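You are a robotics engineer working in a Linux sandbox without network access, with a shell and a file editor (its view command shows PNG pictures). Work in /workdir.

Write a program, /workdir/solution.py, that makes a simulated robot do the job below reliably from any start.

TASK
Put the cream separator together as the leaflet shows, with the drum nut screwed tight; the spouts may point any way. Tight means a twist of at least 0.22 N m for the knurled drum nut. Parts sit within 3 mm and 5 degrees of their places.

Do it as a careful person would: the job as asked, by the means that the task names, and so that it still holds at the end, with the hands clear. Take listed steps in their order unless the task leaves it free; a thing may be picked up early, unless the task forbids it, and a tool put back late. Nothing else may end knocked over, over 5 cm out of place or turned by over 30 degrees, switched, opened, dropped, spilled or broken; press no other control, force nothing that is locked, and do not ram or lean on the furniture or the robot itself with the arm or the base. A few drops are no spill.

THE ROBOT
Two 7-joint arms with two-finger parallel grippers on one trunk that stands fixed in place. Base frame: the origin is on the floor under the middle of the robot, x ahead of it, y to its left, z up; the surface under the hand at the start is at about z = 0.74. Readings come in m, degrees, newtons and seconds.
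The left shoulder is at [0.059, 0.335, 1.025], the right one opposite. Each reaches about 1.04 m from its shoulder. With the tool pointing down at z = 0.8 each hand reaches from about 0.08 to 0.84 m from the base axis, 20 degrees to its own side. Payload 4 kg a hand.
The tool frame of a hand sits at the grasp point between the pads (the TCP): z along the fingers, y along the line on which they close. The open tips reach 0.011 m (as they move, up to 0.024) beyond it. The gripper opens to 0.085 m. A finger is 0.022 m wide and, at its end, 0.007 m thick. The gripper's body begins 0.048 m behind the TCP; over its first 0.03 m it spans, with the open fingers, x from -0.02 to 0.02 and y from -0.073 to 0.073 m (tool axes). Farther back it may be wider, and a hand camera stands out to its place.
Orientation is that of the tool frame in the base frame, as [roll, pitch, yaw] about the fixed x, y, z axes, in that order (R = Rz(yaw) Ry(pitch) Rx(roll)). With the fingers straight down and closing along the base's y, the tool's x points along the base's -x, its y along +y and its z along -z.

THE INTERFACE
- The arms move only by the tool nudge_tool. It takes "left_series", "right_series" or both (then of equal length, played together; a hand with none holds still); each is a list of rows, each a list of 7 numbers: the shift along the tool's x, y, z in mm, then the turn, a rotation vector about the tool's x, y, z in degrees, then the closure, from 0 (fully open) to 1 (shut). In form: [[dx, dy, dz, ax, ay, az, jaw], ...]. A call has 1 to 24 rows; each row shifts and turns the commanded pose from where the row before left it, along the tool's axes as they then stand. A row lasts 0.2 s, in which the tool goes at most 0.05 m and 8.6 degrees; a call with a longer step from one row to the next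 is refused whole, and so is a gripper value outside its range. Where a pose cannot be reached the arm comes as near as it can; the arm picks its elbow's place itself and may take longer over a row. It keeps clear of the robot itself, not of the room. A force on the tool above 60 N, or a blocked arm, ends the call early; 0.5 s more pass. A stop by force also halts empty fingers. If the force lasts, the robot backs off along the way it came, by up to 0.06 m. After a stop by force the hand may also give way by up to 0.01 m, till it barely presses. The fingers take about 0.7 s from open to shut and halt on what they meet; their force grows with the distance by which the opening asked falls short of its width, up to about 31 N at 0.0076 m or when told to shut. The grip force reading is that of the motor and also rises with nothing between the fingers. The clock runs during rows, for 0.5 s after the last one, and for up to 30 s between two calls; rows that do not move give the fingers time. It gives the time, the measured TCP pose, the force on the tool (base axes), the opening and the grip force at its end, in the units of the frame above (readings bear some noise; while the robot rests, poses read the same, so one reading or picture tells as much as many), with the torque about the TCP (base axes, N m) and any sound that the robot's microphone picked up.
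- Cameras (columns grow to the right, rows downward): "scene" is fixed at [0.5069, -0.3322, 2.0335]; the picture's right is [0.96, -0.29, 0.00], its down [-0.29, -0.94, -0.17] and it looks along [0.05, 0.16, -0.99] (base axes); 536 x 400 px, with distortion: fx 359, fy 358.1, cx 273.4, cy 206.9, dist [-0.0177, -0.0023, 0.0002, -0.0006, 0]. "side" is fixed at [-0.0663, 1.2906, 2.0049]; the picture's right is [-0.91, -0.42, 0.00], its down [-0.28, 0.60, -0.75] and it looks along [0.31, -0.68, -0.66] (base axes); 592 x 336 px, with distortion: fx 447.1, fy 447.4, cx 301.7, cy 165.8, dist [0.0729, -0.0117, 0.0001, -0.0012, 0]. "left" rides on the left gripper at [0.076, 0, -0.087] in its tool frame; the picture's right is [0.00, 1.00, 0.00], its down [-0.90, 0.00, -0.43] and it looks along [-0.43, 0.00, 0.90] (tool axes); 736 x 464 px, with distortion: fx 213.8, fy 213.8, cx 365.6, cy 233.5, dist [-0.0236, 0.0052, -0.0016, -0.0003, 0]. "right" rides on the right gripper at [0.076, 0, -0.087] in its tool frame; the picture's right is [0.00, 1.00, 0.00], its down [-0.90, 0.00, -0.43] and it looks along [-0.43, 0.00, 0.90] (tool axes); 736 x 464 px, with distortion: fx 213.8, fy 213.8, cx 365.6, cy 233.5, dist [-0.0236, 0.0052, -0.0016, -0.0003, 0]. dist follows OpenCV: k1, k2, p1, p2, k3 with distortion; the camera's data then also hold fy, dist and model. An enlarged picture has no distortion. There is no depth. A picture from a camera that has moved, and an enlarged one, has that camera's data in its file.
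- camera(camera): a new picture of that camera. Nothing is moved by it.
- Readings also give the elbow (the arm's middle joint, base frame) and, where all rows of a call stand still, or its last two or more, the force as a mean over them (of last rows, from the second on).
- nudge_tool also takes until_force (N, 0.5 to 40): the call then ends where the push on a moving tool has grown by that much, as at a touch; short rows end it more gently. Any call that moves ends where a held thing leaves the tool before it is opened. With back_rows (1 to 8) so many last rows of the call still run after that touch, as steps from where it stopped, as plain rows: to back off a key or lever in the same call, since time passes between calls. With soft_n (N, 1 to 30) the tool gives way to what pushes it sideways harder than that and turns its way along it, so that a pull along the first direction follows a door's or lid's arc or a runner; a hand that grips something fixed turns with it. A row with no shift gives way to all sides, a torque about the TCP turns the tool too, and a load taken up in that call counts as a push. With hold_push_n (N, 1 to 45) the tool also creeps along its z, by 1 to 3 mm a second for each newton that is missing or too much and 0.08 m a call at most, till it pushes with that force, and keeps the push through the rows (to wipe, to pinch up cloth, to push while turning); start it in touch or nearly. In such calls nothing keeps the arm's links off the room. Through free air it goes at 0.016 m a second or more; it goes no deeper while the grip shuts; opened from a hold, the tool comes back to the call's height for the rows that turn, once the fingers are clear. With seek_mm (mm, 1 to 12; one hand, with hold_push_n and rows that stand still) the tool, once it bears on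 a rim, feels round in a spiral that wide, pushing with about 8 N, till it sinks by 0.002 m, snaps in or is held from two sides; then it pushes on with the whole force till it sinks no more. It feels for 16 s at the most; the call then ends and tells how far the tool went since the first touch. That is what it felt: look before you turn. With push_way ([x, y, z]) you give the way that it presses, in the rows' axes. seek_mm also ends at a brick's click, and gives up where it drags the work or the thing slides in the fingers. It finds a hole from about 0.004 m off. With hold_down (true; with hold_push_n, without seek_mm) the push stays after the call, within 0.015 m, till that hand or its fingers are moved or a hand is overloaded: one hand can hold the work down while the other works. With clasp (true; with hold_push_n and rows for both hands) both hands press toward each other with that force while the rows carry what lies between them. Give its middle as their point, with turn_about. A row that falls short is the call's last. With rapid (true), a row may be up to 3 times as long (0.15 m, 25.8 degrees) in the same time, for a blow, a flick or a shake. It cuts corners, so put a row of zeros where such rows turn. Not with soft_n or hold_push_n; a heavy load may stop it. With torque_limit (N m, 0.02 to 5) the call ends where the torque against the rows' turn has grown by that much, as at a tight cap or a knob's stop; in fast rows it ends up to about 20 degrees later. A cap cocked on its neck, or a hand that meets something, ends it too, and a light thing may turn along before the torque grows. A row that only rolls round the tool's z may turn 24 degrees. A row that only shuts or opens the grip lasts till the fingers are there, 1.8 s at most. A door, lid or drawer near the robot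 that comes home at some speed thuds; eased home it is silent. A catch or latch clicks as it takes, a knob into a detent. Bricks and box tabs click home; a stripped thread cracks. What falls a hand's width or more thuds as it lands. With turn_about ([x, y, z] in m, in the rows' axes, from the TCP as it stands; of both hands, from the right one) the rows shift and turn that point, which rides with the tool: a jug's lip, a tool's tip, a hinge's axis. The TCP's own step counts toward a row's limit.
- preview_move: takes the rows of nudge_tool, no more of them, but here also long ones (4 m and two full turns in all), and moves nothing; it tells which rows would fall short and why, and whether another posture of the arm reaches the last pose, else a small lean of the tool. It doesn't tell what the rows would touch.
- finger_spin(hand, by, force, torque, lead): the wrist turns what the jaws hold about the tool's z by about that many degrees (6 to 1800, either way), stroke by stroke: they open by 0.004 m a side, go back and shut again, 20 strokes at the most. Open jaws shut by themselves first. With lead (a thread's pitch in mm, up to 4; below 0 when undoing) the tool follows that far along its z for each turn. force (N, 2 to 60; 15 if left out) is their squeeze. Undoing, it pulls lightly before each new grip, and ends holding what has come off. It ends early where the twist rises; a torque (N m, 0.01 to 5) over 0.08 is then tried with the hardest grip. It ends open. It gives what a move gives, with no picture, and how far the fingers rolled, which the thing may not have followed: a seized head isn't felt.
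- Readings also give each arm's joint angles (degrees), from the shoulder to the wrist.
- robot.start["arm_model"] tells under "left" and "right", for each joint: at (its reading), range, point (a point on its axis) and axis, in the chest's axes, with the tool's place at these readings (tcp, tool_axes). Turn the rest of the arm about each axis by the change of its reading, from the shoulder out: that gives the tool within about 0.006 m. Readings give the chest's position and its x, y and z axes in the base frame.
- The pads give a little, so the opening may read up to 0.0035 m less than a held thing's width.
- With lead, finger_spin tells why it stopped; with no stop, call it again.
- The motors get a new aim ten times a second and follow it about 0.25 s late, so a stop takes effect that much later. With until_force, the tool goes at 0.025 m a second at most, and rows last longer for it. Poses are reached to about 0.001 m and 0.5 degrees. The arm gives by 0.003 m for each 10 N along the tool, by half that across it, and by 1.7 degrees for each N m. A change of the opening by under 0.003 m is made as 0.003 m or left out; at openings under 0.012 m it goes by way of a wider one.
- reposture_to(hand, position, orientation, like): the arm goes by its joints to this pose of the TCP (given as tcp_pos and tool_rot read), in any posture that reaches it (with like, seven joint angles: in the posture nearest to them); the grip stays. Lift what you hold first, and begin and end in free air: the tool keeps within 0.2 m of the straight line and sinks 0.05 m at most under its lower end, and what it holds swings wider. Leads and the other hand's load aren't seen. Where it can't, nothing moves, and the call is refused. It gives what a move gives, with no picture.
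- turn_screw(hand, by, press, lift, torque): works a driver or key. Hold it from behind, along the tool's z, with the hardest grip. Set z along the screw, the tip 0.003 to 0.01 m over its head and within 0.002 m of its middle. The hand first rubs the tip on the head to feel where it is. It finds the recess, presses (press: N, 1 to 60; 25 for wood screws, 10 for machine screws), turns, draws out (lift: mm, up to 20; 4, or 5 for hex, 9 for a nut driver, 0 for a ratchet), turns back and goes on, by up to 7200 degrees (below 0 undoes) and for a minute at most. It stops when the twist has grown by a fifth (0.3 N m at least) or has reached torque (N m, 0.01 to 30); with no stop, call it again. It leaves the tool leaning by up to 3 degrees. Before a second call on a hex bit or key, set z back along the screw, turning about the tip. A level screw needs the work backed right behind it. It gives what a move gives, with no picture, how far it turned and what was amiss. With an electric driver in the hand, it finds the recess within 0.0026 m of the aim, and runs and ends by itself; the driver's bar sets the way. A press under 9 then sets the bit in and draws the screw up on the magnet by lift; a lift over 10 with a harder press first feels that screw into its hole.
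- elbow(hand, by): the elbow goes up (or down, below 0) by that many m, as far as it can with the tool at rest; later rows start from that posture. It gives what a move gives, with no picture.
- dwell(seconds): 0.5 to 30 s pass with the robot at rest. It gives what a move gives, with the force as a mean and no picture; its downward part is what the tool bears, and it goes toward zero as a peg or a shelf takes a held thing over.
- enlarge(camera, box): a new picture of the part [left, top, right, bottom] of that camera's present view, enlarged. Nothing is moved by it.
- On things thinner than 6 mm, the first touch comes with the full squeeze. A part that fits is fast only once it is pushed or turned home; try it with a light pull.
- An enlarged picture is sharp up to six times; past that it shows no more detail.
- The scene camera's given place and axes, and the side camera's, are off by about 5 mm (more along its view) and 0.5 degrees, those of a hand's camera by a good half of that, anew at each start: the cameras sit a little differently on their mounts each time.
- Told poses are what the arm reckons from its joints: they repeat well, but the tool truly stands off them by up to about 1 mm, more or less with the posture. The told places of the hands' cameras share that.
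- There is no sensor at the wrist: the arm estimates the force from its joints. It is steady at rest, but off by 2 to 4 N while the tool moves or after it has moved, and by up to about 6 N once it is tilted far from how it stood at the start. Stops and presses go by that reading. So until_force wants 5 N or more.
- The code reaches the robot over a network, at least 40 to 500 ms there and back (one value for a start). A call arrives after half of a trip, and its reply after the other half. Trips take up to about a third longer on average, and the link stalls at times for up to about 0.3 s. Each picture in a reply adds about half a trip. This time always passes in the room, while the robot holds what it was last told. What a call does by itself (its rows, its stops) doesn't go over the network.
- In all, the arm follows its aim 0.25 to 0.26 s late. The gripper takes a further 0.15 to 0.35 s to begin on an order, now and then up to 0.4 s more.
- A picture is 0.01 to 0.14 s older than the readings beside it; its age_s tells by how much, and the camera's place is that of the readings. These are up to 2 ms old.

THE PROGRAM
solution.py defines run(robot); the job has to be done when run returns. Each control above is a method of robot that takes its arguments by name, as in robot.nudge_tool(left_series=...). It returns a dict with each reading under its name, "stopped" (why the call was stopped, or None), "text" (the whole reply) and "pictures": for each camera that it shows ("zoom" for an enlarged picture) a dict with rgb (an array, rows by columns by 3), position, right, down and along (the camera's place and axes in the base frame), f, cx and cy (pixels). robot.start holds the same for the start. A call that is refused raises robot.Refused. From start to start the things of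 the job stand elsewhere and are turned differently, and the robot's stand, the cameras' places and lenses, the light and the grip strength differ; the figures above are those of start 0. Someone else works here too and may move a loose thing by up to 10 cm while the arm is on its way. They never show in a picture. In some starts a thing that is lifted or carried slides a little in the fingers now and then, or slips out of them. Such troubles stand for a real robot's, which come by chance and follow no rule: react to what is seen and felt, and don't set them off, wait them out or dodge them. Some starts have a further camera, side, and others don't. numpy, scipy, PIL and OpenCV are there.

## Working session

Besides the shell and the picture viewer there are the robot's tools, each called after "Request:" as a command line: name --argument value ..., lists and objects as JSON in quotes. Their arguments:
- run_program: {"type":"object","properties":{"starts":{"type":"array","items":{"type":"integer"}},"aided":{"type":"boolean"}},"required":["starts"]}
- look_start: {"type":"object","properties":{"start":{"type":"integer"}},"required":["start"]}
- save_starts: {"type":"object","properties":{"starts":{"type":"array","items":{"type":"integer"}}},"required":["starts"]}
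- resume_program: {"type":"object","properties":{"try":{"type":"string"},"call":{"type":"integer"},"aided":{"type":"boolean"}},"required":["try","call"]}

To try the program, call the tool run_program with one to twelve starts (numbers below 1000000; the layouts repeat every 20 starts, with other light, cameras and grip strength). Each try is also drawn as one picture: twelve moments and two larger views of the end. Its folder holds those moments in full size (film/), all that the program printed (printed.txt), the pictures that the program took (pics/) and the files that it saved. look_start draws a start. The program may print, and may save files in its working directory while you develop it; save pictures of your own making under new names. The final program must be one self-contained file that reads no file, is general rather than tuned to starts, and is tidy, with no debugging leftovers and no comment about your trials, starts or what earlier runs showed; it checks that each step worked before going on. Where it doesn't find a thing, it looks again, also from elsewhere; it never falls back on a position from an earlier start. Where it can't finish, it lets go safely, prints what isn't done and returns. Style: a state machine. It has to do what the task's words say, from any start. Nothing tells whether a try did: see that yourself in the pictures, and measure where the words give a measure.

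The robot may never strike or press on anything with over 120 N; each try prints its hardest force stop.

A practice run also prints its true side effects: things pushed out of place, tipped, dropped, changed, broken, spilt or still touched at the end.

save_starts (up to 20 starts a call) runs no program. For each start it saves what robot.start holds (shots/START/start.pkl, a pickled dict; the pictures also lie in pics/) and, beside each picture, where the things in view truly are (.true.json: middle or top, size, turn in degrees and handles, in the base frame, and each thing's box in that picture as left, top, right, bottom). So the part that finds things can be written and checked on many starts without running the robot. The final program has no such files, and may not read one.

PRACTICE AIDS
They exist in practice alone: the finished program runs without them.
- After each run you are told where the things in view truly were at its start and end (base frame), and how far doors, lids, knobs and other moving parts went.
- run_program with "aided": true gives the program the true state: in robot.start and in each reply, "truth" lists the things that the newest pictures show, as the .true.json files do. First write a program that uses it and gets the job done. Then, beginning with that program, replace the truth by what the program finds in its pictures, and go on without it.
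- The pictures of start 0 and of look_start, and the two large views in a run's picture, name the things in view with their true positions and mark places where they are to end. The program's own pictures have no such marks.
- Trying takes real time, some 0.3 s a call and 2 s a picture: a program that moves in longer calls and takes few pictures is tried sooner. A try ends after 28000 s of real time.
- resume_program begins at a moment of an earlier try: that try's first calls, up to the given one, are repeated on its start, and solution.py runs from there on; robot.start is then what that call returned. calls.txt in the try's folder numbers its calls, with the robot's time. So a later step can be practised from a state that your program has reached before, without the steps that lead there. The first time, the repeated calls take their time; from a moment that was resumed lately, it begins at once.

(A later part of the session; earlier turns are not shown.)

```bash
cd /workdir; ls; wc -l src/*; ls runs | tail -15; diff -rq src backup/src_e
```

```text
backup
dev
pics
runs
shots
solution.py
src
start0
    80 src/10_geom.py
   212 src/15_shapes.py
   233 src/20_arm.py
   202 src/30_vision.py
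   336 src/35_find.py
   414 src/40_plan.py
   787 src/50_job.py
  2264 total
043_start85
044_start116
044_start117
044_start118
044_start119
044_start120
044_start121
044_start122
044_start123
044_start124
044_start125
044_start126
044_start127
045_start123
046_start123
Files src/40_plan.py and backup/src_e/40_plan.py differ
Files src/50_job.py and backup/src_e/50_job.py differ
```

```bash
cd /workdir; cat src/10_geom* src/15_shapes*
```

```text
"""Puts the cream separator together as its leaflet shows.

The hand cameras find every part by fitting its known circular edges. Each part is taken
with the hand, heading and lean that reach both it and the separator, is measured again in
the fingers, is lowered by touch, and is checked on its seat before the next one follows.
Lengths are in metres unless a table says millimetres; angles are in degrees.
"""
from contextlib import suppress
from copy import copy
from enum import Enum, auto
from functools import lru_cache
from itertools import islice, product

import cv2
import numpy as np
from scipy.spatial import KDTree
from scipy.spatial.transform import Rotation

MM = 0.001
TABLE = 0.74
UP = np.array([0.0, 0.0, 1.0])
HANDS = ("left", "right")


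class Trouble(Exception):
    """A step did not work; the message says how."""


# ---------------------------------------------------------------- rotations

def turn(vector):
    """Rotation matrix of a rotation vector given in degrees."""
    return Rotation.from_rotvec(np.radians(vector)).as_matrix()


def turn_vector(matrix):
    return np.degrees(Rotation.from_matrix(matrix).as_rotvec())


def unit(v):
    return v / np.maximum(np.linalg.norm(v, axis=-1, keepdims=True), 1e-12)


def level(heading):
    """Horizontal unit vector(s) that point to a heading."""
    a = np.radians(heading)
    return np.stack([np.cos(a), np.sin(a), np.zeros_like(a)], axis=-1)


def heading_of(v):
    return np.degrees(np.arctan2(v[..., 1], v[..., 0]))


def wrap(angle):
    return (angle + 180.0) % 360.0 - 180.0


def attitude(heading, lean):
    """Tool axes with the camera side to `heading` and the fingers leaning that way."""
    heading, lean = np.broadcast_arrays(np.asarray(heading, float), np.radians(lean))
    out, lean = level(heading), lean[..., None]
    x = out * np.cos(lean) + UP * np.sin(lean)
    z = out * np.sin(lean) - UP * np.cos(lean)
    return np.stack([x, np.cross(z, x), z], axis=-1)


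def tool_heading(axes):
    return heading_of(axes[..., 1]) + 90.0


def swing(start, end):
    """The shortest rotation that takes one unit vector to another."""
    axis = np.cross(start, end)
    return turn(unit(axis) * np.degrees(np.arctan2(np.linalg.norm(axis), start @ end)))


def signed_angle(a, b, axis):
    return np.degrees(np.arctan2((np.cross(a, b) * axis).sum(-1), (a * b).sum(-1)))


# ---------------------------------------------------------------- the parts' shapes

def box_points(low, high, spacing):
    """Points on the faces of a box."""
    counts = np.ceil(np.subtract(high, low) / spacing).astype(int) + 1
    index = np.indices(counts).reshape(3, -1).T
    index = index[((index == 0) | (index == counts - 1)).any(axis=1)]
    return low + index / np.maximum(counts - 1, 1) * np.subtract(high, low)


def box_silhouette(box, camera):
    """The edges of a box between a face that a camera sees and one that it doesn't."""
    facing = np.array([camera < box[0], camera > box[1]])
    for along in range(3):
        a, b = (along + 1) % 3, (along + 2) % 3
        for side_a, side_b in np.ndindex(2, 2):
            if facing[side_a, a] != facing[side_b, b]:
                line = box * 0.85 + box[::-1] * 0.15
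                line[:, a], line[:, b] = box[side_a, a], box[side_b, b]
                yield line


def ring(radius, height, count):
    around = level((np.arange(count) + 0.5) * 360.0 / count)
    return radius * around + height * UP, np.cross(UP, around)


class Shape:
    """A body that is round about its z axis, but for some boxes. All arguments are in mm.

    outline: (radius, height) corners of its section; circles: its sharp round edges;
    flanks: smooth sides whose silhouettes show; boxes: (low, high) corners, whose silhouettes
    count if the body has no paint; paint: (radius, height, colour) of a face seen from above;
    low_circles and low_flanks count only for a camera that looks from the side or from below.
    """
    CELL = 0.5 * MM

    def __init__(self, name, outline=(), circles=(), flanks=(), boxes=(), paint=None,
                 low_circles=(), low_flanks=()):
        self.name, self.paint = name, paint
        self.outline = np.reshape(outline, (-1, 2)) * MM
        self.circles = np.reshape(circles, (-1, 2)) * MM
        self.flanks = np.reshape(flanks, (-1, 2, 2)) * MM
        self.all_circles = np.reshape([*circles, *low_circles], (-1, 2)) * MM
        self.all_flanks = np.reshape([*flanks, *low_flanks], (-1, 2, 2)) * MM
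        self.boxes = np.reshape(boxes, (-1, 2, 3)) * MM
        self.radius, self.height = self.outline.max(axis=0, initial=0.0)
        self.section = np.zeros((int(self.height / self.CELL) + 3,
                                 int(self.radius / self.CELL) + 3), np.uint8)
        if len(outline):
            cv2.fillPoly(self.section, [np.int32(np.round(self.outline / self.CELL)) + [0, 1]], 1)
            self.section = cv2.erode(self.section, np.ones((3, 3), np.uint8))
        self.cloud = self.surface(1.8 * MM)
        self.probe = self.surface(7 * MM)
        self.size = np.linalg.norm(self.probe, axis=1).max()

    def surface(self, spacing):
        points = [box_points(low, high, spacing) for low, high in self.boxes]
        for a, b in zip(self.outline, np.roll(self.outline, -1, axis=0)):
            for r, z in np.linspace(a, b, int(np.linalg.norm(b - a) / spacing) + 1, endpoint=False):
                points.append(ring(r, z, int(2 * np.pi * r / spacing) + 1)[0])
        return np.vstack(points)

    def resting_tilts(self):
        """The tilts at which the body can rest on a flat top: on a side of its hull under its middle."""
        hull = cv2.convexHull(np.float32([*self.outline, (0, 0), (0, self.height)]))[:, 0]
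        sides = np.roll(hull, -1, axis=0) - hull
        share = (([0, self.height / 2] - hull) * sides).sum(axis=1) / (sides ** 2).sum(axis=1)
        stable = (abs(share - 0.5) < 0.55) & ((2 * hull + sides)[:, 0] > 0)
        return np.round(abs(heading_of(sides[stable])), 1)

    def holds(self, points):
        """Which points lie inside the body."""
        rows, columns = self.section.shape
        row = np.clip(points[..., 2] / self.CELL + 1.5, 0, rows - 1).astype(int)
        radius = np.hypot(points[..., 0], points[..., 1])
        inside = self.section[row, np.minimum(radius / self.CELL + 0.5, columns - 1).astype(int)] > 0
        for low, high in self.boxes:
            inside |= ((points > low + self.CELL) & (points < high - self.CELL)).all(axis=-1)
        return inside

    def edges(self, camera):
        """Points on the edges that a camera may see, and the edges' directions there."""
        above = unit(camera)[2] > 0.5
        circles, flanks = (self.circles, self.flanks) if above else (self.all_circles, self.all_flanks)
        pieces = [ring(r, z, int(np.clip(1.5 * r / MM + 12, 20, 80))) for r, z in circles]
        lines = [] if self.paint else [l for box in self.boxes for l in box_silhouette(box, camera)]
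        for (r0, z0), (r1, z1) in flanks:
            cosine = (r0 + (r1 - r0) * (camera[2] - z0) / (z1 - z0)) / (np.hypot(*camera[:2]) + MM)
            if abs(cosine) < 0.9:
                apart = np.degrees(np.arccos(cosine)) * np.array([-1, 1])
                for out in level(heading_of(camera) + apart):
                    lines.append((r0 * out + z0 * UP, r1 * out + z1 * UP))
        for a, b in lines:
            count = int(np.linalg.norm(b - a) / (3 * MM)) + 2
            pieces.append((np.linspace(a, b, count), np.tile(unit(b - a), (count, 1))))
        return np.vstack([p for p, _ in pieces]), np.vstack([d for _, d in pieces])


def spout(name, inside, circles, nozzle, paint):
    outline = [(54.5, 6), (54.5, 0), (58.5, 0), (58.5, 6), (64, 6), (64, 32), (61, 32), (60, 31), *inside]
    return Shape(name, outline, [(64, 32), (60, 31), *circles], paint=paint,
                 boxes=[((63, -13, 4), (64 + nozzle, 13, 24))], low_circles=[(64, 6), (54.5, 0.5)])


MOTOR = Shape("motor base",
              [(0, 0), (86, 0), (86, 14), (66, 80), (66, 112), (62, 112), (60, 110), (60, 86),
               (20, 86), (20, 90), (6, 90), (6, 98), (0, 98)],
              [(66, 112), (60, 110), (20, 90)], paint=(40, 86, "red"))
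DRUM_BASE = Shape("drum base", [(0, 0), (40, 0), (40, 12), (8, 12), (8, 90), (6, 93), (0, 93)],
                  [(40, 12), (6, 93)], [((8, 20), (8, 76))], paint=(26, 12, "grey"),
                  low_circles=[(40, 0.7)])
DISTRIBUTOR = Shape("distributor",
                    [(10.5, 0), (28, 0), (28, 1), (16, 16), (12, 16), (12, 55), (10.3, 57), (8.5, 57),
                     (8.5, 2)],
                    [(28, 1), (16, 16), (8.5, 57)], [((12, 20), (12, 52))], paint=(22, 8, "brass"),
                    low_circles=[(10.5, 0), (8.5, 2)], low_flanks=[((27, 2.3), (17, 14.8))])
HOLLOW_CONE = [(12.6, 13.3), (15.2, 13.3), (25.9, 0), (29, 0), (29, 0.8)]
DISC = Shape("cone disc", [*HOLLOW_CONE, (16.7, 16), (12.6, 16)],
             [(29, 0.8), (16.7, 16), (12.6, 16)], paint=(14.7, 16, "grey"),
             low_circles=[(16.8, 13.2), (12.6, 13.3)], low_flanks=[((28, 2), (17.7, 14.8))])
PARTING_CONE = Shape("parting cone", [*HOLLOW_CONE, (17.2, 15.5), (17.2, 27), (12.6, 27)],
                     [(29, 0.8), (17, 26.7), (12.6, 27)], paint=(15, 27, "blue"),
                     low_circles=[(16.8, 13.2), (12.6, 13.3)],
                     low_flanks=[((28, 2), (18, 14.5)), ((17.2, 17), (17.2, 25))])
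HOOD = Shape("drum hood",
             [(34.5, 0), (37.5, 0), (37.5, 38), (20.5, 58), (21.6, 59), (21.6, 66), (20.4, 68),
              (8.6, 68), (8.6, 55), (18, 55), (34.5, 36)],
             [(21.6, 67.5), (8.6, 68)], [((37.5, 4), (37.5, 34))], paint=(15, 68, "grey"),
             low_circles=[(37.5, 0), (34.5, 0), (37.5, 38)], low_flanks=[((36, 39.8), (22, 56.2))])
NUT = Shape("drum nut", [(10, 0), (17, 0), (17, 16), (8.4, 16), (8.4, 1.7)],
            [(16.7, 16), (8.4, 16)], paint=(12.5, 16, "brass"),
            low_circles=[(16.7, 0), (10, 0), (8.4, 1.7)], low_flanks=[((16.8, 2), (16.8, 14))])
SKIM_SPOUT = spout("skim spout", [(60, 9), (44, 9), (44, 28.4), (40.8, 28.4), (40.8, 6)],
                   [(44, 28.4), (40.8, 28.4)], 61, (62.3, 32, "grey"))
CREAM_SPOUT = spout("cream spout", [(60, 10), (48.5, 10), (31, 28.6), (27.7, 28.4), (45, 6)],
                    [(27.7, 28.4)], 46, (40, 20, "yellow"))
CHAMBER = Shape("float chamber",
                [(54.5, 0), (58.5, 0), (58.5, 6), (64, 6), (64, 68), (61, 68), (60, 67), (60, 35.4),
                 (30.7, 35.4), (30.7, 40), (27, 39), (27, 35.4), (4.8, 35.4), (4.8, 31.5), (54.5, 31.5)],
                [(64, 68), (60, 67), (30.7, 40), (4.8, 35.4)], paint=(16, 35.4, "grey"),
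                low_circles=[(64, 6), (54.5, 0.5), (4.8, 31.5)], low_flanks=[((64, 9), (64, 65))])
FLOAT = Shape("float", [(0, 0), (24, 0), (26, 2), (26, 18), (24, 20), (0, 20)],
              [(26, 18), (26, 2)], paint=(14, 20, "orange"), low_flanks=[((26, 4), (26, 16))])
BOWL = Shape("bowl",
             [(7.5, 0), (58.5, 0), (58.5, 6), (64, 6), (64, 15), (100, 62), (100, 102), (96, 102),
              (96, 62), (58, 12), (12, 12), (12, 25), (7.5, 25)],
             [(100, 102), (96, 102), (7.5, 25)], paint=(98, 102, "grey"))
TAP = Shape("tap",
            [(0, 0), (5, 0), (7.2, 5), (7.2, 17.3), (12, 17.3), (12, 21.4), (4.2, 21.4), (4.2, 104), (0, 104)],
            [(11.9, 17.3), (11.9, 21.4), (5, 0)], [((4.2, 28), (4.2, 100)), ((7.2, 6), (7.2, 16))],
            [((-5.8, -20.9, 103.5), (5.8, 20.9, 121.3))])
STAND = Shape("stand", [(0, 0), (30, 0), (30, 6), (15.5, 6), (15.5, 26), (8.5, 26), (8.5, 6), (0, 6)],
              [(30, 6), (15.5, 26), (8.5, 26)], paint=(23, 6, "wood"))
PEG = Shape("peg", [(0, 0), (14.5, 0), (14.5, 36), (11.4, 36), (11.4, 41), (0, 41)], [(11, 41), (14.5, 36)],
            boxes=[((-38, -38, 0), (38, 38, 10))], paint=(5, 41, "wood"))
LEAFLET = Shape("leaflet", boxes=[((-4, -214, 0), (2, 214, 330))])
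CONES = (DISC, PARTING_CONE)
NOZZLES = {shape: Shape("nozzle", boxes=shape.boxes / MM) for shape in (SKIM_SPOUT, CREAM_SPOUT)}
PEG_SHELF, PEG_PITCH, TAP_MIDDLE = 23 * MM, 88 * MM, 60.5 * MM

# The leaflet's steps: each part, and the height in mm over the table at which its foot ends.
STEPS = [(MOTOR, 0), (DRUM_BASE, 90), (DISTRIBUTOR, 101.5), *[(DISC, 104 + 3.85 * k) for k in range(8)],
         (PARTING_CONE, 134.8), (HOOD, 101.3), (NUT, 169.1), (SKIM_SPOUT, 106), (CREAM_SPOUT, 131.8),
         (CHAMBER, 158), (FLOAT, 194), (BOWL, 220), (TAP, 227.7)]
ORDER = [shape for shape, _ in STEPS]


class Thing:
    """A shape at a place; `axes` turns the shape's own axes into the base frame."""

    def __init__(self, shape, place, axes=None):
        self.shape, self.place = shape, np.array(place, float)
        self.axes = np.eye(3) if axes is None else axes

    def to_base(self, points):
        return self.place + points @ self.axes.T

    def to_own(self, points):
        return (points - self.place) @ self.axes

    def carried(self, place, axes):
        """The thing in the base frame, if it is given in a frame that stands at this pose."""
        return Thing(self.shape, place + axes @ self.place, axes @ self.axes)

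    def seen_from(self, place, axes):
        return Thing(self.shape, (self.place - place) @ axes, axes.T @ self.axes)

    def turned(self, rotation):
        """The thing after a rotation about its middle."""
        return Thing(self.shape, self.middle + rotation @ (self.place - self.middle), rotation @ self.axes)

    def flipped(self):
        return self.turned(turn(180 * self.axes[:, 0]))

    @property
    def middle(self):
        return self.to_base(self.shape.height / 2 * UP)

    @property
    def lowest(self):
        return self.to_base(self.shape.cloud)[:, 2].min()

    @property
    def tilt(self):
        return float(np.degrees(np.arccos(np.clip(self.axes[2, 2], -1, 1))))


def apart(a, b):
    return float(np.linalg.norm((a.place - b.place)[:2]))
```

```bash
cd /workdir; cat src/20_arm* src/30_vision*
```

```text
# ---------------------------------------------------------------- the arms

UPPER_ARM, FOREARM, WRIST_TO_TCP = 0.4208, 0.3143, 0.3095
FULL_OPENING = 0.085
CAMERA_PLACE = np.array([0.0763, 0.0, -0.0867])
CAMERA_AXES = np.array([[0.0, 1.0, 0.0], [-0.9026, 0.0, -0.4305], [-0.4305, 0.0, 0.9026]])


def tip_reach(opening):
    """How far the finger tips reach beyond the TCP."""
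    return np.sqrt(0.057 ** 2 - (opening / 2 - 0.006) ** 2) - 0.033


def hand_boxes(opening):
    """Boxes, in the tool frame, round the pads, the gripper's front, and all that is behind it."""
    half, tip = opening / 2 / MM, tip_reach(opening) / MM

    def both_sides(*boxes):
        return [((x0, min(s * y0, s * y1), z0), (x1, max(s * y0, s * y1), z1))
                for (x0, y0, z0), (x1, y1, z1) in boxes for s in (1, -1)]

    pads = both_sides(((-11, half, tip - 7), (11, half + 7, tip)),
                      ((-11, half, tip - 38), (11, half + 13, tip - 7)))
    front = both_sides(((-14, half + 2, tip - 48), (14, half + 22, tip - 38)),
                       ((-19, half, tip - 68), (19, half + 32, tip - 48)))
    front.append(((-20, -40, -70), (20, 40, -48)))
    back = [((-20, -70, -95), (20, 70, -62)), ((-38, -38, -150), (38, 38, -84)),
            ((-55, -20, -120), (-38, 20, -84)), ((38, -13, -120), (98, 13, -83)),
            ((38, -45, -165), (78, 45, -136))]
    return [np.array(boxes) * MM for boxes in (pads, front, back)]


def hand_touches(points, opening, margin):
    """Whether any of some points, given in the tool frame, comes within a margin of the hand."""
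    points = np.reshape(points, (-1, 3))
    return any(((points > low - margin) & (points < high + margin)).all(axis=1).any()
               for low, high in np.vstack(hand_boxes(opening)))


@lru_cache(maxsize=64)
def hand_points(opening):
    """Points on the pads, and points on the rest of the hand and the wrist."""
    pads, front, back = hand_boxes(opening)
    wrist = [ring(0.04 if z > -0.26 else 0.055, z, 12)[0] for z in np.arange(-0.36, -0.15, 0.02)]
    return (np.vstack([box_points(*box, 0.007) for box in pads]),
            np.vstack([box_points(*box, 0.015) for box in (*front, *back)] + wrist))


def line(start, end, step=0.045, angle=8.0):
    """Evenly spaced poses from start (left out) to end."""
    (p0, a0), (p1, a1) = start, end
    rotation = turn_vector(a0.T @ a1)
    count = int(np.ceil(max(np.linalg.norm(p1 - p0) / step, np.linalg.norm(rotation) / angle, 1e-6)))
    share = np.arange(1, count + 1)[:, None] / count
    return list(zip(p0 + share * (p1 - p0), a0 @ turn(share * rotation)))


class Arm:
    """One arm: its readings, what it can reach, and its moves."""

    def __init__(self, robot, readings, side):
        self.robot, self.readings, self.side = robot, readings, side
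        self.outward = 1.0 if side == "left" else -1.0
        model = robot.start["arm_model"][side]
        self.shoulder = np.add(model["point"][1], robot.start["chest position"])
        self.opening, self.load = FULL_OPENING, None
        self.mount, self.offset, self.wood = np.zeros(6), np.zeros(3), None
        self.lens = robot.start["pictures"][side]

    def read(self, name):
        return np.array(self.readings[f"{self.side}_{name}"], float)

    @property
    def place(self):
        return self.read("tcp_pos") + self.offset

    @property
    def axes(self):
        return Rotation.from_euler("xyz", self.read("tool_rot"), degrees=True).as_matrix()

    @property
    def width(self):
        return float(self.read("grip_width"))

    @property
    def held(self):
        """The load, as a thing in the base frame."""
        return self.load.carried(self.place, self.axes)

    @property
    def flipped(self):
        """Whether the shoulder has gone over backward, where it soon meets a limit."""
        _, pitch, roll = self.read("joint angles")[:3]
        return pitch < 0 and abs(roll) > 50

    def body(self, load):
        """Points on the hand and on a load in it, in the tool frame; a load sags beside the fingers."""
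        points = [*hand_points(self.opening), *hand_points(self.width)]
        if load:
            probe = load.to_base(load.shape.probe)
            points += [probe, probe + 0.09 * abs(probe[:, 1:2]) * UP]
        return np.vstack(points)

    def limbs(self, wrist):
        """The elbow's axis and the forearm's direction for places of the wrist, with the elbow up."""
        reach = np.linalg.norm(wrist - self.shoulder, axis=-1, keepdims=True)
        out = (wrist - self.shoulder) / reach
        hinge = unit(np.cross(UP, out))
        run = (UPPER_ARM ** 2 - FOREARM ** 2 + reach ** 2) / (2 * reach)
        rise = np.sqrt(np.maximum(UPPER_ARM ** 2 - run ** 2, 0.0))
        return hinge, unit((reach - run) * out - rise * np.cross(out, hinge))

    def posture(self, place, axes):
        """The wrist's place and its three angles at poses of the tool."""
        along = axes[..., 2]
        wrist = place - WRIST_TO_TCP * along
        hinge, forearm = self.limbs(wrist)
        pivot = unit(np.cross(forearm, along))
        bend = np.degrees(np.arccos(np.clip((forearm * along).sum(-1), -1, 1)))
        return wrist, signed_angle(hinge, pivot, forearm), bend, signed_angle(-pivot, axes[..., 1], along)

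    def poses(self, wrists, angles):
        """The tool's poses at places and angles of the wrist."""
        def turned(vectors, about, by):
            return (turn(about * by[:, None]) @ vectors[..., None])[..., 0]

        hinge, forearm = self.limbs(wrists)
        pivot = turned(hinge, forearm, angles[:, 0])
        along = turned(forearm, pivot, angles[:, 1])
        across = turned(-pivot, along, angles[:, 2])
        return wrists + WRIST_TO_TCP * along, np.stack([np.cross(across, along), across, along], axis=-1)

    def forearm(self, place, axes):
        """Points on the middle line of the forearm."""
        wrist = place - WRIST_TO_TCP * axes[..., 2]
        return wrist[..., None, :] - np.linspace(0, FOREARM, 8)[:, None] * self.limbs(wrist)[1][..., None, :]

    def ease(self, place, axes):
        """Room that poses leave to the arm's limits: below 0 none, from 1 on plenty."""
        wrist, twist, bend, roll = self.posture(place, axes)
        reach = np.linalg.norm(wrist - self.shoulder, axis=-1)
        return np.min([(0.728 - reach) / 0.035, (reach - 0.27) / 0.06, (113 - bend) / 12,
                       (bend - 14) / 20, (125 - abs(twist)) / 40, (160 - abs(roll)) / 50,
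                       (wrist[..., 0] - 0.17) / 0.08], axis=0)

    def row(self, shift=(0, 0, 0), rotation=(0, 0, 0)):
        closure = np.clip(1 - self.opening / FULL_OPENING, 0, 1)
        return [float(v) for v in (*np.divide(shift, MM), *rotation, closure)]

    def rows(self, poses):
        p0, a0, rows = self.place, self.axes, []
        for p1, a1 in poses:
            rows.append(self.row(a0.T @ (p1 - p0), turn_vector(a0.T @ a1)))
            p0, a0 = p1, a1
        return rows

    def call(self, control, **arguments):
        reply = getattr(self.robot, control)(**arguments)
        self.readings.update(reply)
        return reply

    def play(self, rows, **options):
        """Runs rows; returns why they were stopped, or None."""
        for first in range(0, len(rows), 24):
            series = {f"{self.side}_series": rows[first:first + 24]}
            stopped = self.call("nudge_tool", **series, **options)["stopped"]
            if stopped:
                return stopped
        return None

    def move(self, *waypoints, step=0.045, **options):
        """Goes through (place, axes) waypoints; returns why it was stopped, or None."""
        poses, last = [], (self.place, self.axes)
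        for waypoint in waypoints:
            poses += line(last, waypoint, step)
            last = waypoint
        return self.play(self.rows(poses), **options)

    def grip(self, opening):
        self.opening = opening
        self.play([self.row()])

    def let_go(self, opening):
        self.load = None
        self.grip(opening)

    def is_at(self, place, axes, distance, angle):
        return (np.linalg.norm(place - self.place) < distance
                and np.linalg.norm(turn_vector(self.axes.T @ axes)) < angle)

    def repose(self, place, axes):
        """Goes to a pose by the joints, in the posture with the elbow up."""
        wrist, twist, bend, roll = self.posture(place, axes)
        span = wrist - self.shoulder
        reach = np.linalg.norm(span)
        raised = np.arccos(np.clip((UPPER_ARM ** 2 + reach ** 2 - FOREARM ** 2) / (2 * UPPER_ARM * reach), -1, 1))
        flexed = np.arccos(np.clip((reach ** 2 - UPPER_ARM ** 2 - FOREARM ** 2) / (2 * UPPER_ARM * FOREARM), -1, 1))
        like = [-self.outward * heading_of(span), np.degrees(np.arccos(span[2] / reach) - raised), 0.0,
                np.degrees(flexed), self.outward * twist, bend, self.outward * roll]
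        self.call("reposture_to", hand=self.side, position=place.tolist(), like=[float(a) for a in like],
                  orientation=Rotation.from_matrix(axes).as_euler("xyz", degrees=True).tolist())

    def look(self, points=None):
        """An enlarged view that takes in some points, or else all that lies ahead of the fingers."""
        size = np.array(self.lens["rgb"].shape[1::-1])
        if points is None:
            box = [0.213 * size[0], 0, 0.787 * size[0], 0.574 * size[1]]
        else:
            seen = ((points - self.place) @ self.axes - CAMERA_PLACE) @ CAMERA_AXES.T
            pixels = self.lens["f"] * seen[:, :2] / np.maximum(seen[:, 2:], 0.02)
            pixels = np.clip(pixels + [self.lens["cx"], self.lens["cy"]], 0, size)
            low, high = pixels.min(axis=0), pixels.max(axis=0)
            finest = max(0.26 * MM * self.lens["f"] / np.median(seen[:, 2]), 1 / 4.5)
            half = size / 2 * min(max(*(high - low + 24) / size, finest), 1.0)
            middle = np.clip((low + high) / 2, half, size - half)
            box = [*(middle - half), *(middle + half)]
        picture = self.robot.enlarge(camera=self.side, box=[int(round(v)) for v in box])["pictures"]["zoom"]
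        # The picture's own pose is newer than the readings, and the one that sightings refer to.
        axes = np.array([picture[name] for name in ("right", "down", "along")]).T @ CAMERA_AXES
        self.readings[f"{self.side}_tool_rot"] = Rotation.from_matrix(axes).as_euler("xyz", degrees=True)
        self.offset += picture["position"] - self.axes @ CAMERA_PLACE - self.place
        pads, front, _ = hand_boxes(self.width)
        return View(picture, self, [self.place + box_points(low - MM, high + MM, 1.0) @ self.axes.T
                                    for low, high in (*pads, *front)])

    def swivel(self):
        """How far the elbow has swung from its highest place."""
        out = unit(self.place - WRIST_TO_TCP * self.axes[:, 2] - self.shoulder)
        elbow = self.read("elbow") - self.shoulder
        top, elbow = UP - out * out[2], elbow - out * (out @ elbow)
        return float(signed_angle(top, elbow, out))


# ---------------------------------------------------------------- seeing

def sample(image, pixels):
    pixels = np.float32(pixels)
    flat = pixels.reshape(-1, pixels.shape[-2], 2)
    return cv2.remap(image, flat, None, cv2.INTER_LINEAR).reshape(*pixels.shape[:-1], -1)


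def edge_field(rgb):
    """Strength of the edges in a picture, and their directions as doubled angles."""
    smooth = cv2.GaussianBlur(np.float32(rgb), (0, 0), 0.9)
    dx, dy = cv2.Sobel(smooth, -1, 1, 0, scale=1 / 8), cv2.Sobel(smooth, -1, 0, 1, scale=1 / 8)
    xx, yy, xy = (dx * dx).sum(-1), (dy * dy).sum(-1), (dx * dy).sum(-1)
    power = xx + yy
    floor = 3 * np.median(power[power > 0][::7]) + 6
    scale = cv2.dilate(power, np.ones((3, 3), np.uint8)) + floor
    return np.sqrt(power), np.dstack([xx - yy, 2 * xy]) / scale[..., None]


def hidden(points, eye, things):
    """Which points have one of the things between them and an eye."""
    behind, rays = np.zeros(len(points), bool), unit(eye - points)
    for thing in things:
        size, ahead = thing.shape.size, ((thing.place - points) * rays).sum(-1)
        aside = np.linalg.norm(points + ahead[:, None] * rays - thing.place, axis=-1)
        near = np.flatnonzero(~behind & (aside < size))
        steps = np.maximum(ahead[near] - size, 1.5 * MM)[:, None] + np.arange(0, 2 * size, 1.5 * MM)
        path = thing.to_own(points[near])[:, None] + steps[..., None] * (rays[near] @ thing.axes)[:, None]
        behind[near] = thing.shape.holds(path).any(axis=1)
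    return behind


class View:
    """An enlarged picture from a hand camera, whose mount is off by the arm's `mount`."""

    def __init__(self, picture, arm, blind=None):
        self.rgb, self.arm = picture["rgb"], arm
        self.told_place = np.array(picture["position"], float)
        self.told_axes = np.array([picture[name] for name in ("right", "down", "along")], float)
        self.focal, self.centre = picture["f"], np.array([picture["cx"], picture["cy"]])
        self.strength, self.field = edge_field(self.rgb)
        self.open = np.zeros(self.rgb.shape[:2], np.uint8)
        self.open[3:-3, 3:-3] = 1
        for corners in blind or ():
            pixels = np.int32(np.clip(self.project(corners), -9000, 9000))
            cv2.fillConvexPoly(self.open, cv2.convexHull(pixels), 0)

    def camera(self, mount=None):
        mount = self.arm.mount if mount is None else mount
        return self.told_place + mount[:3] @ self.told_axes, turn(mount[3:]).T @ self.told_axes

    def project(self, points, mount=None):
        place, axes = self.camera(mount)
        seen = (points - place) @ axes.T
        return self.centre + self.focal * seen[..., :2] / np.maximum(seen[..., 2:], 0.01)

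    def shows(self, points, things=()):
        """Which points are in the picture with none of the things before them."""
        shown = sample(self.open, self.project(points))[:, 0] > 0
        shown[shown] = ~hidden(points[shown], self.camera()[0], things)
        return shown

    def rays(self, pixels):
        flat = (pixels - self.centre) / self.focal
        return unit(np.concatenate([flat, np.ones_like(flat[..., :1])], axis=-1) @ self.camera()[1])

    def edges(self, things, others):
        """Visible edge points of things, and second points a little farther along the edges."""
        starts, ends = [], []
        for thing in things:
            points, directions = thing.shape.edges(thing.to_own(self.camera()[0]))
            starts.append(thing.to_base(points))
            ends.append(thing.to_base(points + 0.2 * MM * directions))
        starts, ends = np.vstack(starts), np.vstack(ends)
        shown = self.shows(starts, [*things, *others])
        return starts[shown], ends[shown]

    def normals(self, starts, ends):
        along = unit(self.project(ends) - self.project(starts))
        return np.stack([along[..., 1], -along[..., 0]], axis=-1)

    def trace(self, points, normals):
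        """The picture's edges next to the points: how far along the normals, and how clear."""
        steps = np.arange(-3.0, 3.1, 0.5)
        pixels = self.project(points)[:, None] + steps[:, None] * normals[:, None]
        strength = sample(self.strength, pixels)[..., 0]
        clear = (sample(self.field, pixels) * doubled(normals)[:, None]).sum(-1)
        before, here, after = strength[:, :-2], strength[:, 1:-1], strength[:, 2:]
        peaks = np.where((here >= before) & (here > after), clear[:, 1:-1], 0.0)
        best = np.arange(len(points)), (peaks * np.exp(-steps[1:-1] ** 2 / 8)).argmax(axis=1)
        bend = np.minimum(before[best] - 2 * here[best] + after[best], -1e-6)
        between = np.clip(0.25 * (before[best] - after[best]) / bend, -0.5, 0.5)
        return steps[1:-1][best[1]] + between, np.maximum(peaks[best], 0.0)

    def without(self, things):
        """The view with the edges of some things wiped out."""
        view, kept = copy(self), self.open.copy()
        for thing in things:
            starts, ends = self.edges([thing], [other for other in things if apart(other, thing) < 0.2])
            if len(starts):
                strokes = self.project(np.stack([starts + k * (ends - starts) for k in (-20, 20)], axis=1))
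                cv2.polylines(kept, np.int32(np.round(strokes)), False, 0, 4)
        view.field = self.field * kept[..., None]
        return view

    def colour(self, points):
        return np.median(sample(self.rgb, self.project(points)), axis=0)


def doubled(normals):
    x, y = normals[..., 0], normals[..., 1]
    return np.stack([x * x - y * y, 2 * x * y], axis=-1)


def displaced(points, moves, pivot, frame):
    """Points after each of the moves: a shift and a turn about the pivot, in the frame's axes."""
    rotations = turn(moves[:, 3:] @ frame.T)
    return pivot + (moves[:, :3] @ frame.T)[:, None] + (points - pivot) @ rotations.transpose(0, 2, 1)


def spread(x=0.0, y=0.0, z=0.0, about_x=0.0, about_y=0.0, about_z=0.0):
    """How far a pose may be off, in mm and degrees."""
    return np.array([x * MM, y * MM, z * MM, about_x, about_y, about_z])


class Sighting:
    """Things laid onto the edges in a view by one common move.

    `things` are the moved ones; `shown` is the number of their edge points that nothing hides,
    `count` the number that the picture confirms, `support` their share, and `weakest` that
    share among the edges of the direction for which it is least.
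    """

    def __init__(self, view, things, others, doubt, pivot=None, frame=np.eye(3)):
        self.view, self.things, self.others = view, list(things), others
        self.pivot = things[0].place if pivot is None else pivot
        self.doubt, self.frame = doubt, frame
        self.support, self.weakest, self.shown, self.count, self.total = 0.0, 0.0, 0, 0, np.zeros(6)
        if self.search():
            self.settle()

    @property
    def thing(self):
        return self.things[0]

    def shift(self, move):
        rotation, self.total = turn(self.frame @ move[3:]), self.total + move
        pivot = self.pivot + self.frame @ move[:3]
        self.things = [Thing(t.shape, pivot + rotation @ (t.place - self.pivot), rotation @ t.axes)
                       for t in self.things]
        self.pivot = pivot

    def search(self):
        """Finds the pose roughly: the best of many random moves breed finer ones."""
        starts, ends = self.view.edges(self.things, self.others)
        if len(starts) < 8:
            return False
        keep = slice(None, None, len(starts) // 150 + 1)
        starts, normals = starts[keep], self.view.normals(starts, ends)[keep]
        probes = self.view.project(displaced(starts, np.diag(self.doubt), self.pivot, self.frame))
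        probes = ((probes - self.view.project(starts)) * normals).sum(-1)
        pixels = np.sqrt((probes ** 2).sum(axis=0).mean())
        random, best, scale = np.random.default_rng(0), np.zeros((1, 6)), 1.2
        while True:
            moves = np.repeat(best, 720 // len(best), axis=0)
            moves = np.vstack([best, moves + random.normal(size=moves.shape) * self.doubt * scale])
            blur = np.clip(0.22 * pixels * scale, 0.6, 6.0)
            field = sample(cv2.GaussianBlur(self.view.field, (0, 0), blur),
                           self.view.project(displaced(starts, moves, self.pivot, self.frame)))
            score = (field * doubled(normals)).sum(-1).mean(-1)
            score *= 1 - 0.01 * ((moves / (self.doubt + 1e-9)) ** 2).sum(-1)
            best = moves[np.argsort(-score)[:24]]
            if pixels * scale < 0.8:
                self.shift(best[0])
                return True
            scale *= 0.55

    def settle(self):
        """Finds the pose finely, by least squares on the nearest edges."""
        starts, ends = self.view.edges(self.things, self.others)
        if len(starts) < 8:
            return
        for width in (3.0, 2.0, 1.5, 1.5, 1.5):
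            normals = self.view.normals(starts, ends)
            gaps, clear = self.view.trace(starts, normals)
            pixels = self.view.project(starts)
            probes = displaced(starts, np.diag(self.doubt) * 0.01, self.pivot, self.frame)
            slopes = 100 * ((self.view.project(probes) - pixels) * normals).sum(-1)
            weights = clear * np.maximum(1 - (gaps / width) ** 2, 0) ** 2
            step = np.linalg.solve((slopes * weights) @ slopes.T + np.eye(6),
                                   slopes @ (weights * gaps) - self.total / (self.doubt + 1e-9))
            move = step * self.doubt
            starts, ends = (displaced(p, move[None], self.pivot, self.frame)[0] for p in (starts, ends))
            self.shift(move)
        found = (clear > 0.4) & (abs(gaps) < 1.3)
        self.support, self.shown, self.count = float(found.mean()), len(found), int(found.sum())
        weights = (normals @ level(np.arange(0.0, 180.0, 15.0))[:, :2].T) ** 4
        self.weakest = ((found @ weights + 1) / (weights.sum(axis=0) + 1)).min()
        self.points, self.normals = starts[found] - self.thing.place, normals[found]
        self.targets = ((pixels * normals).sum(-1) + gaps)[found]
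```

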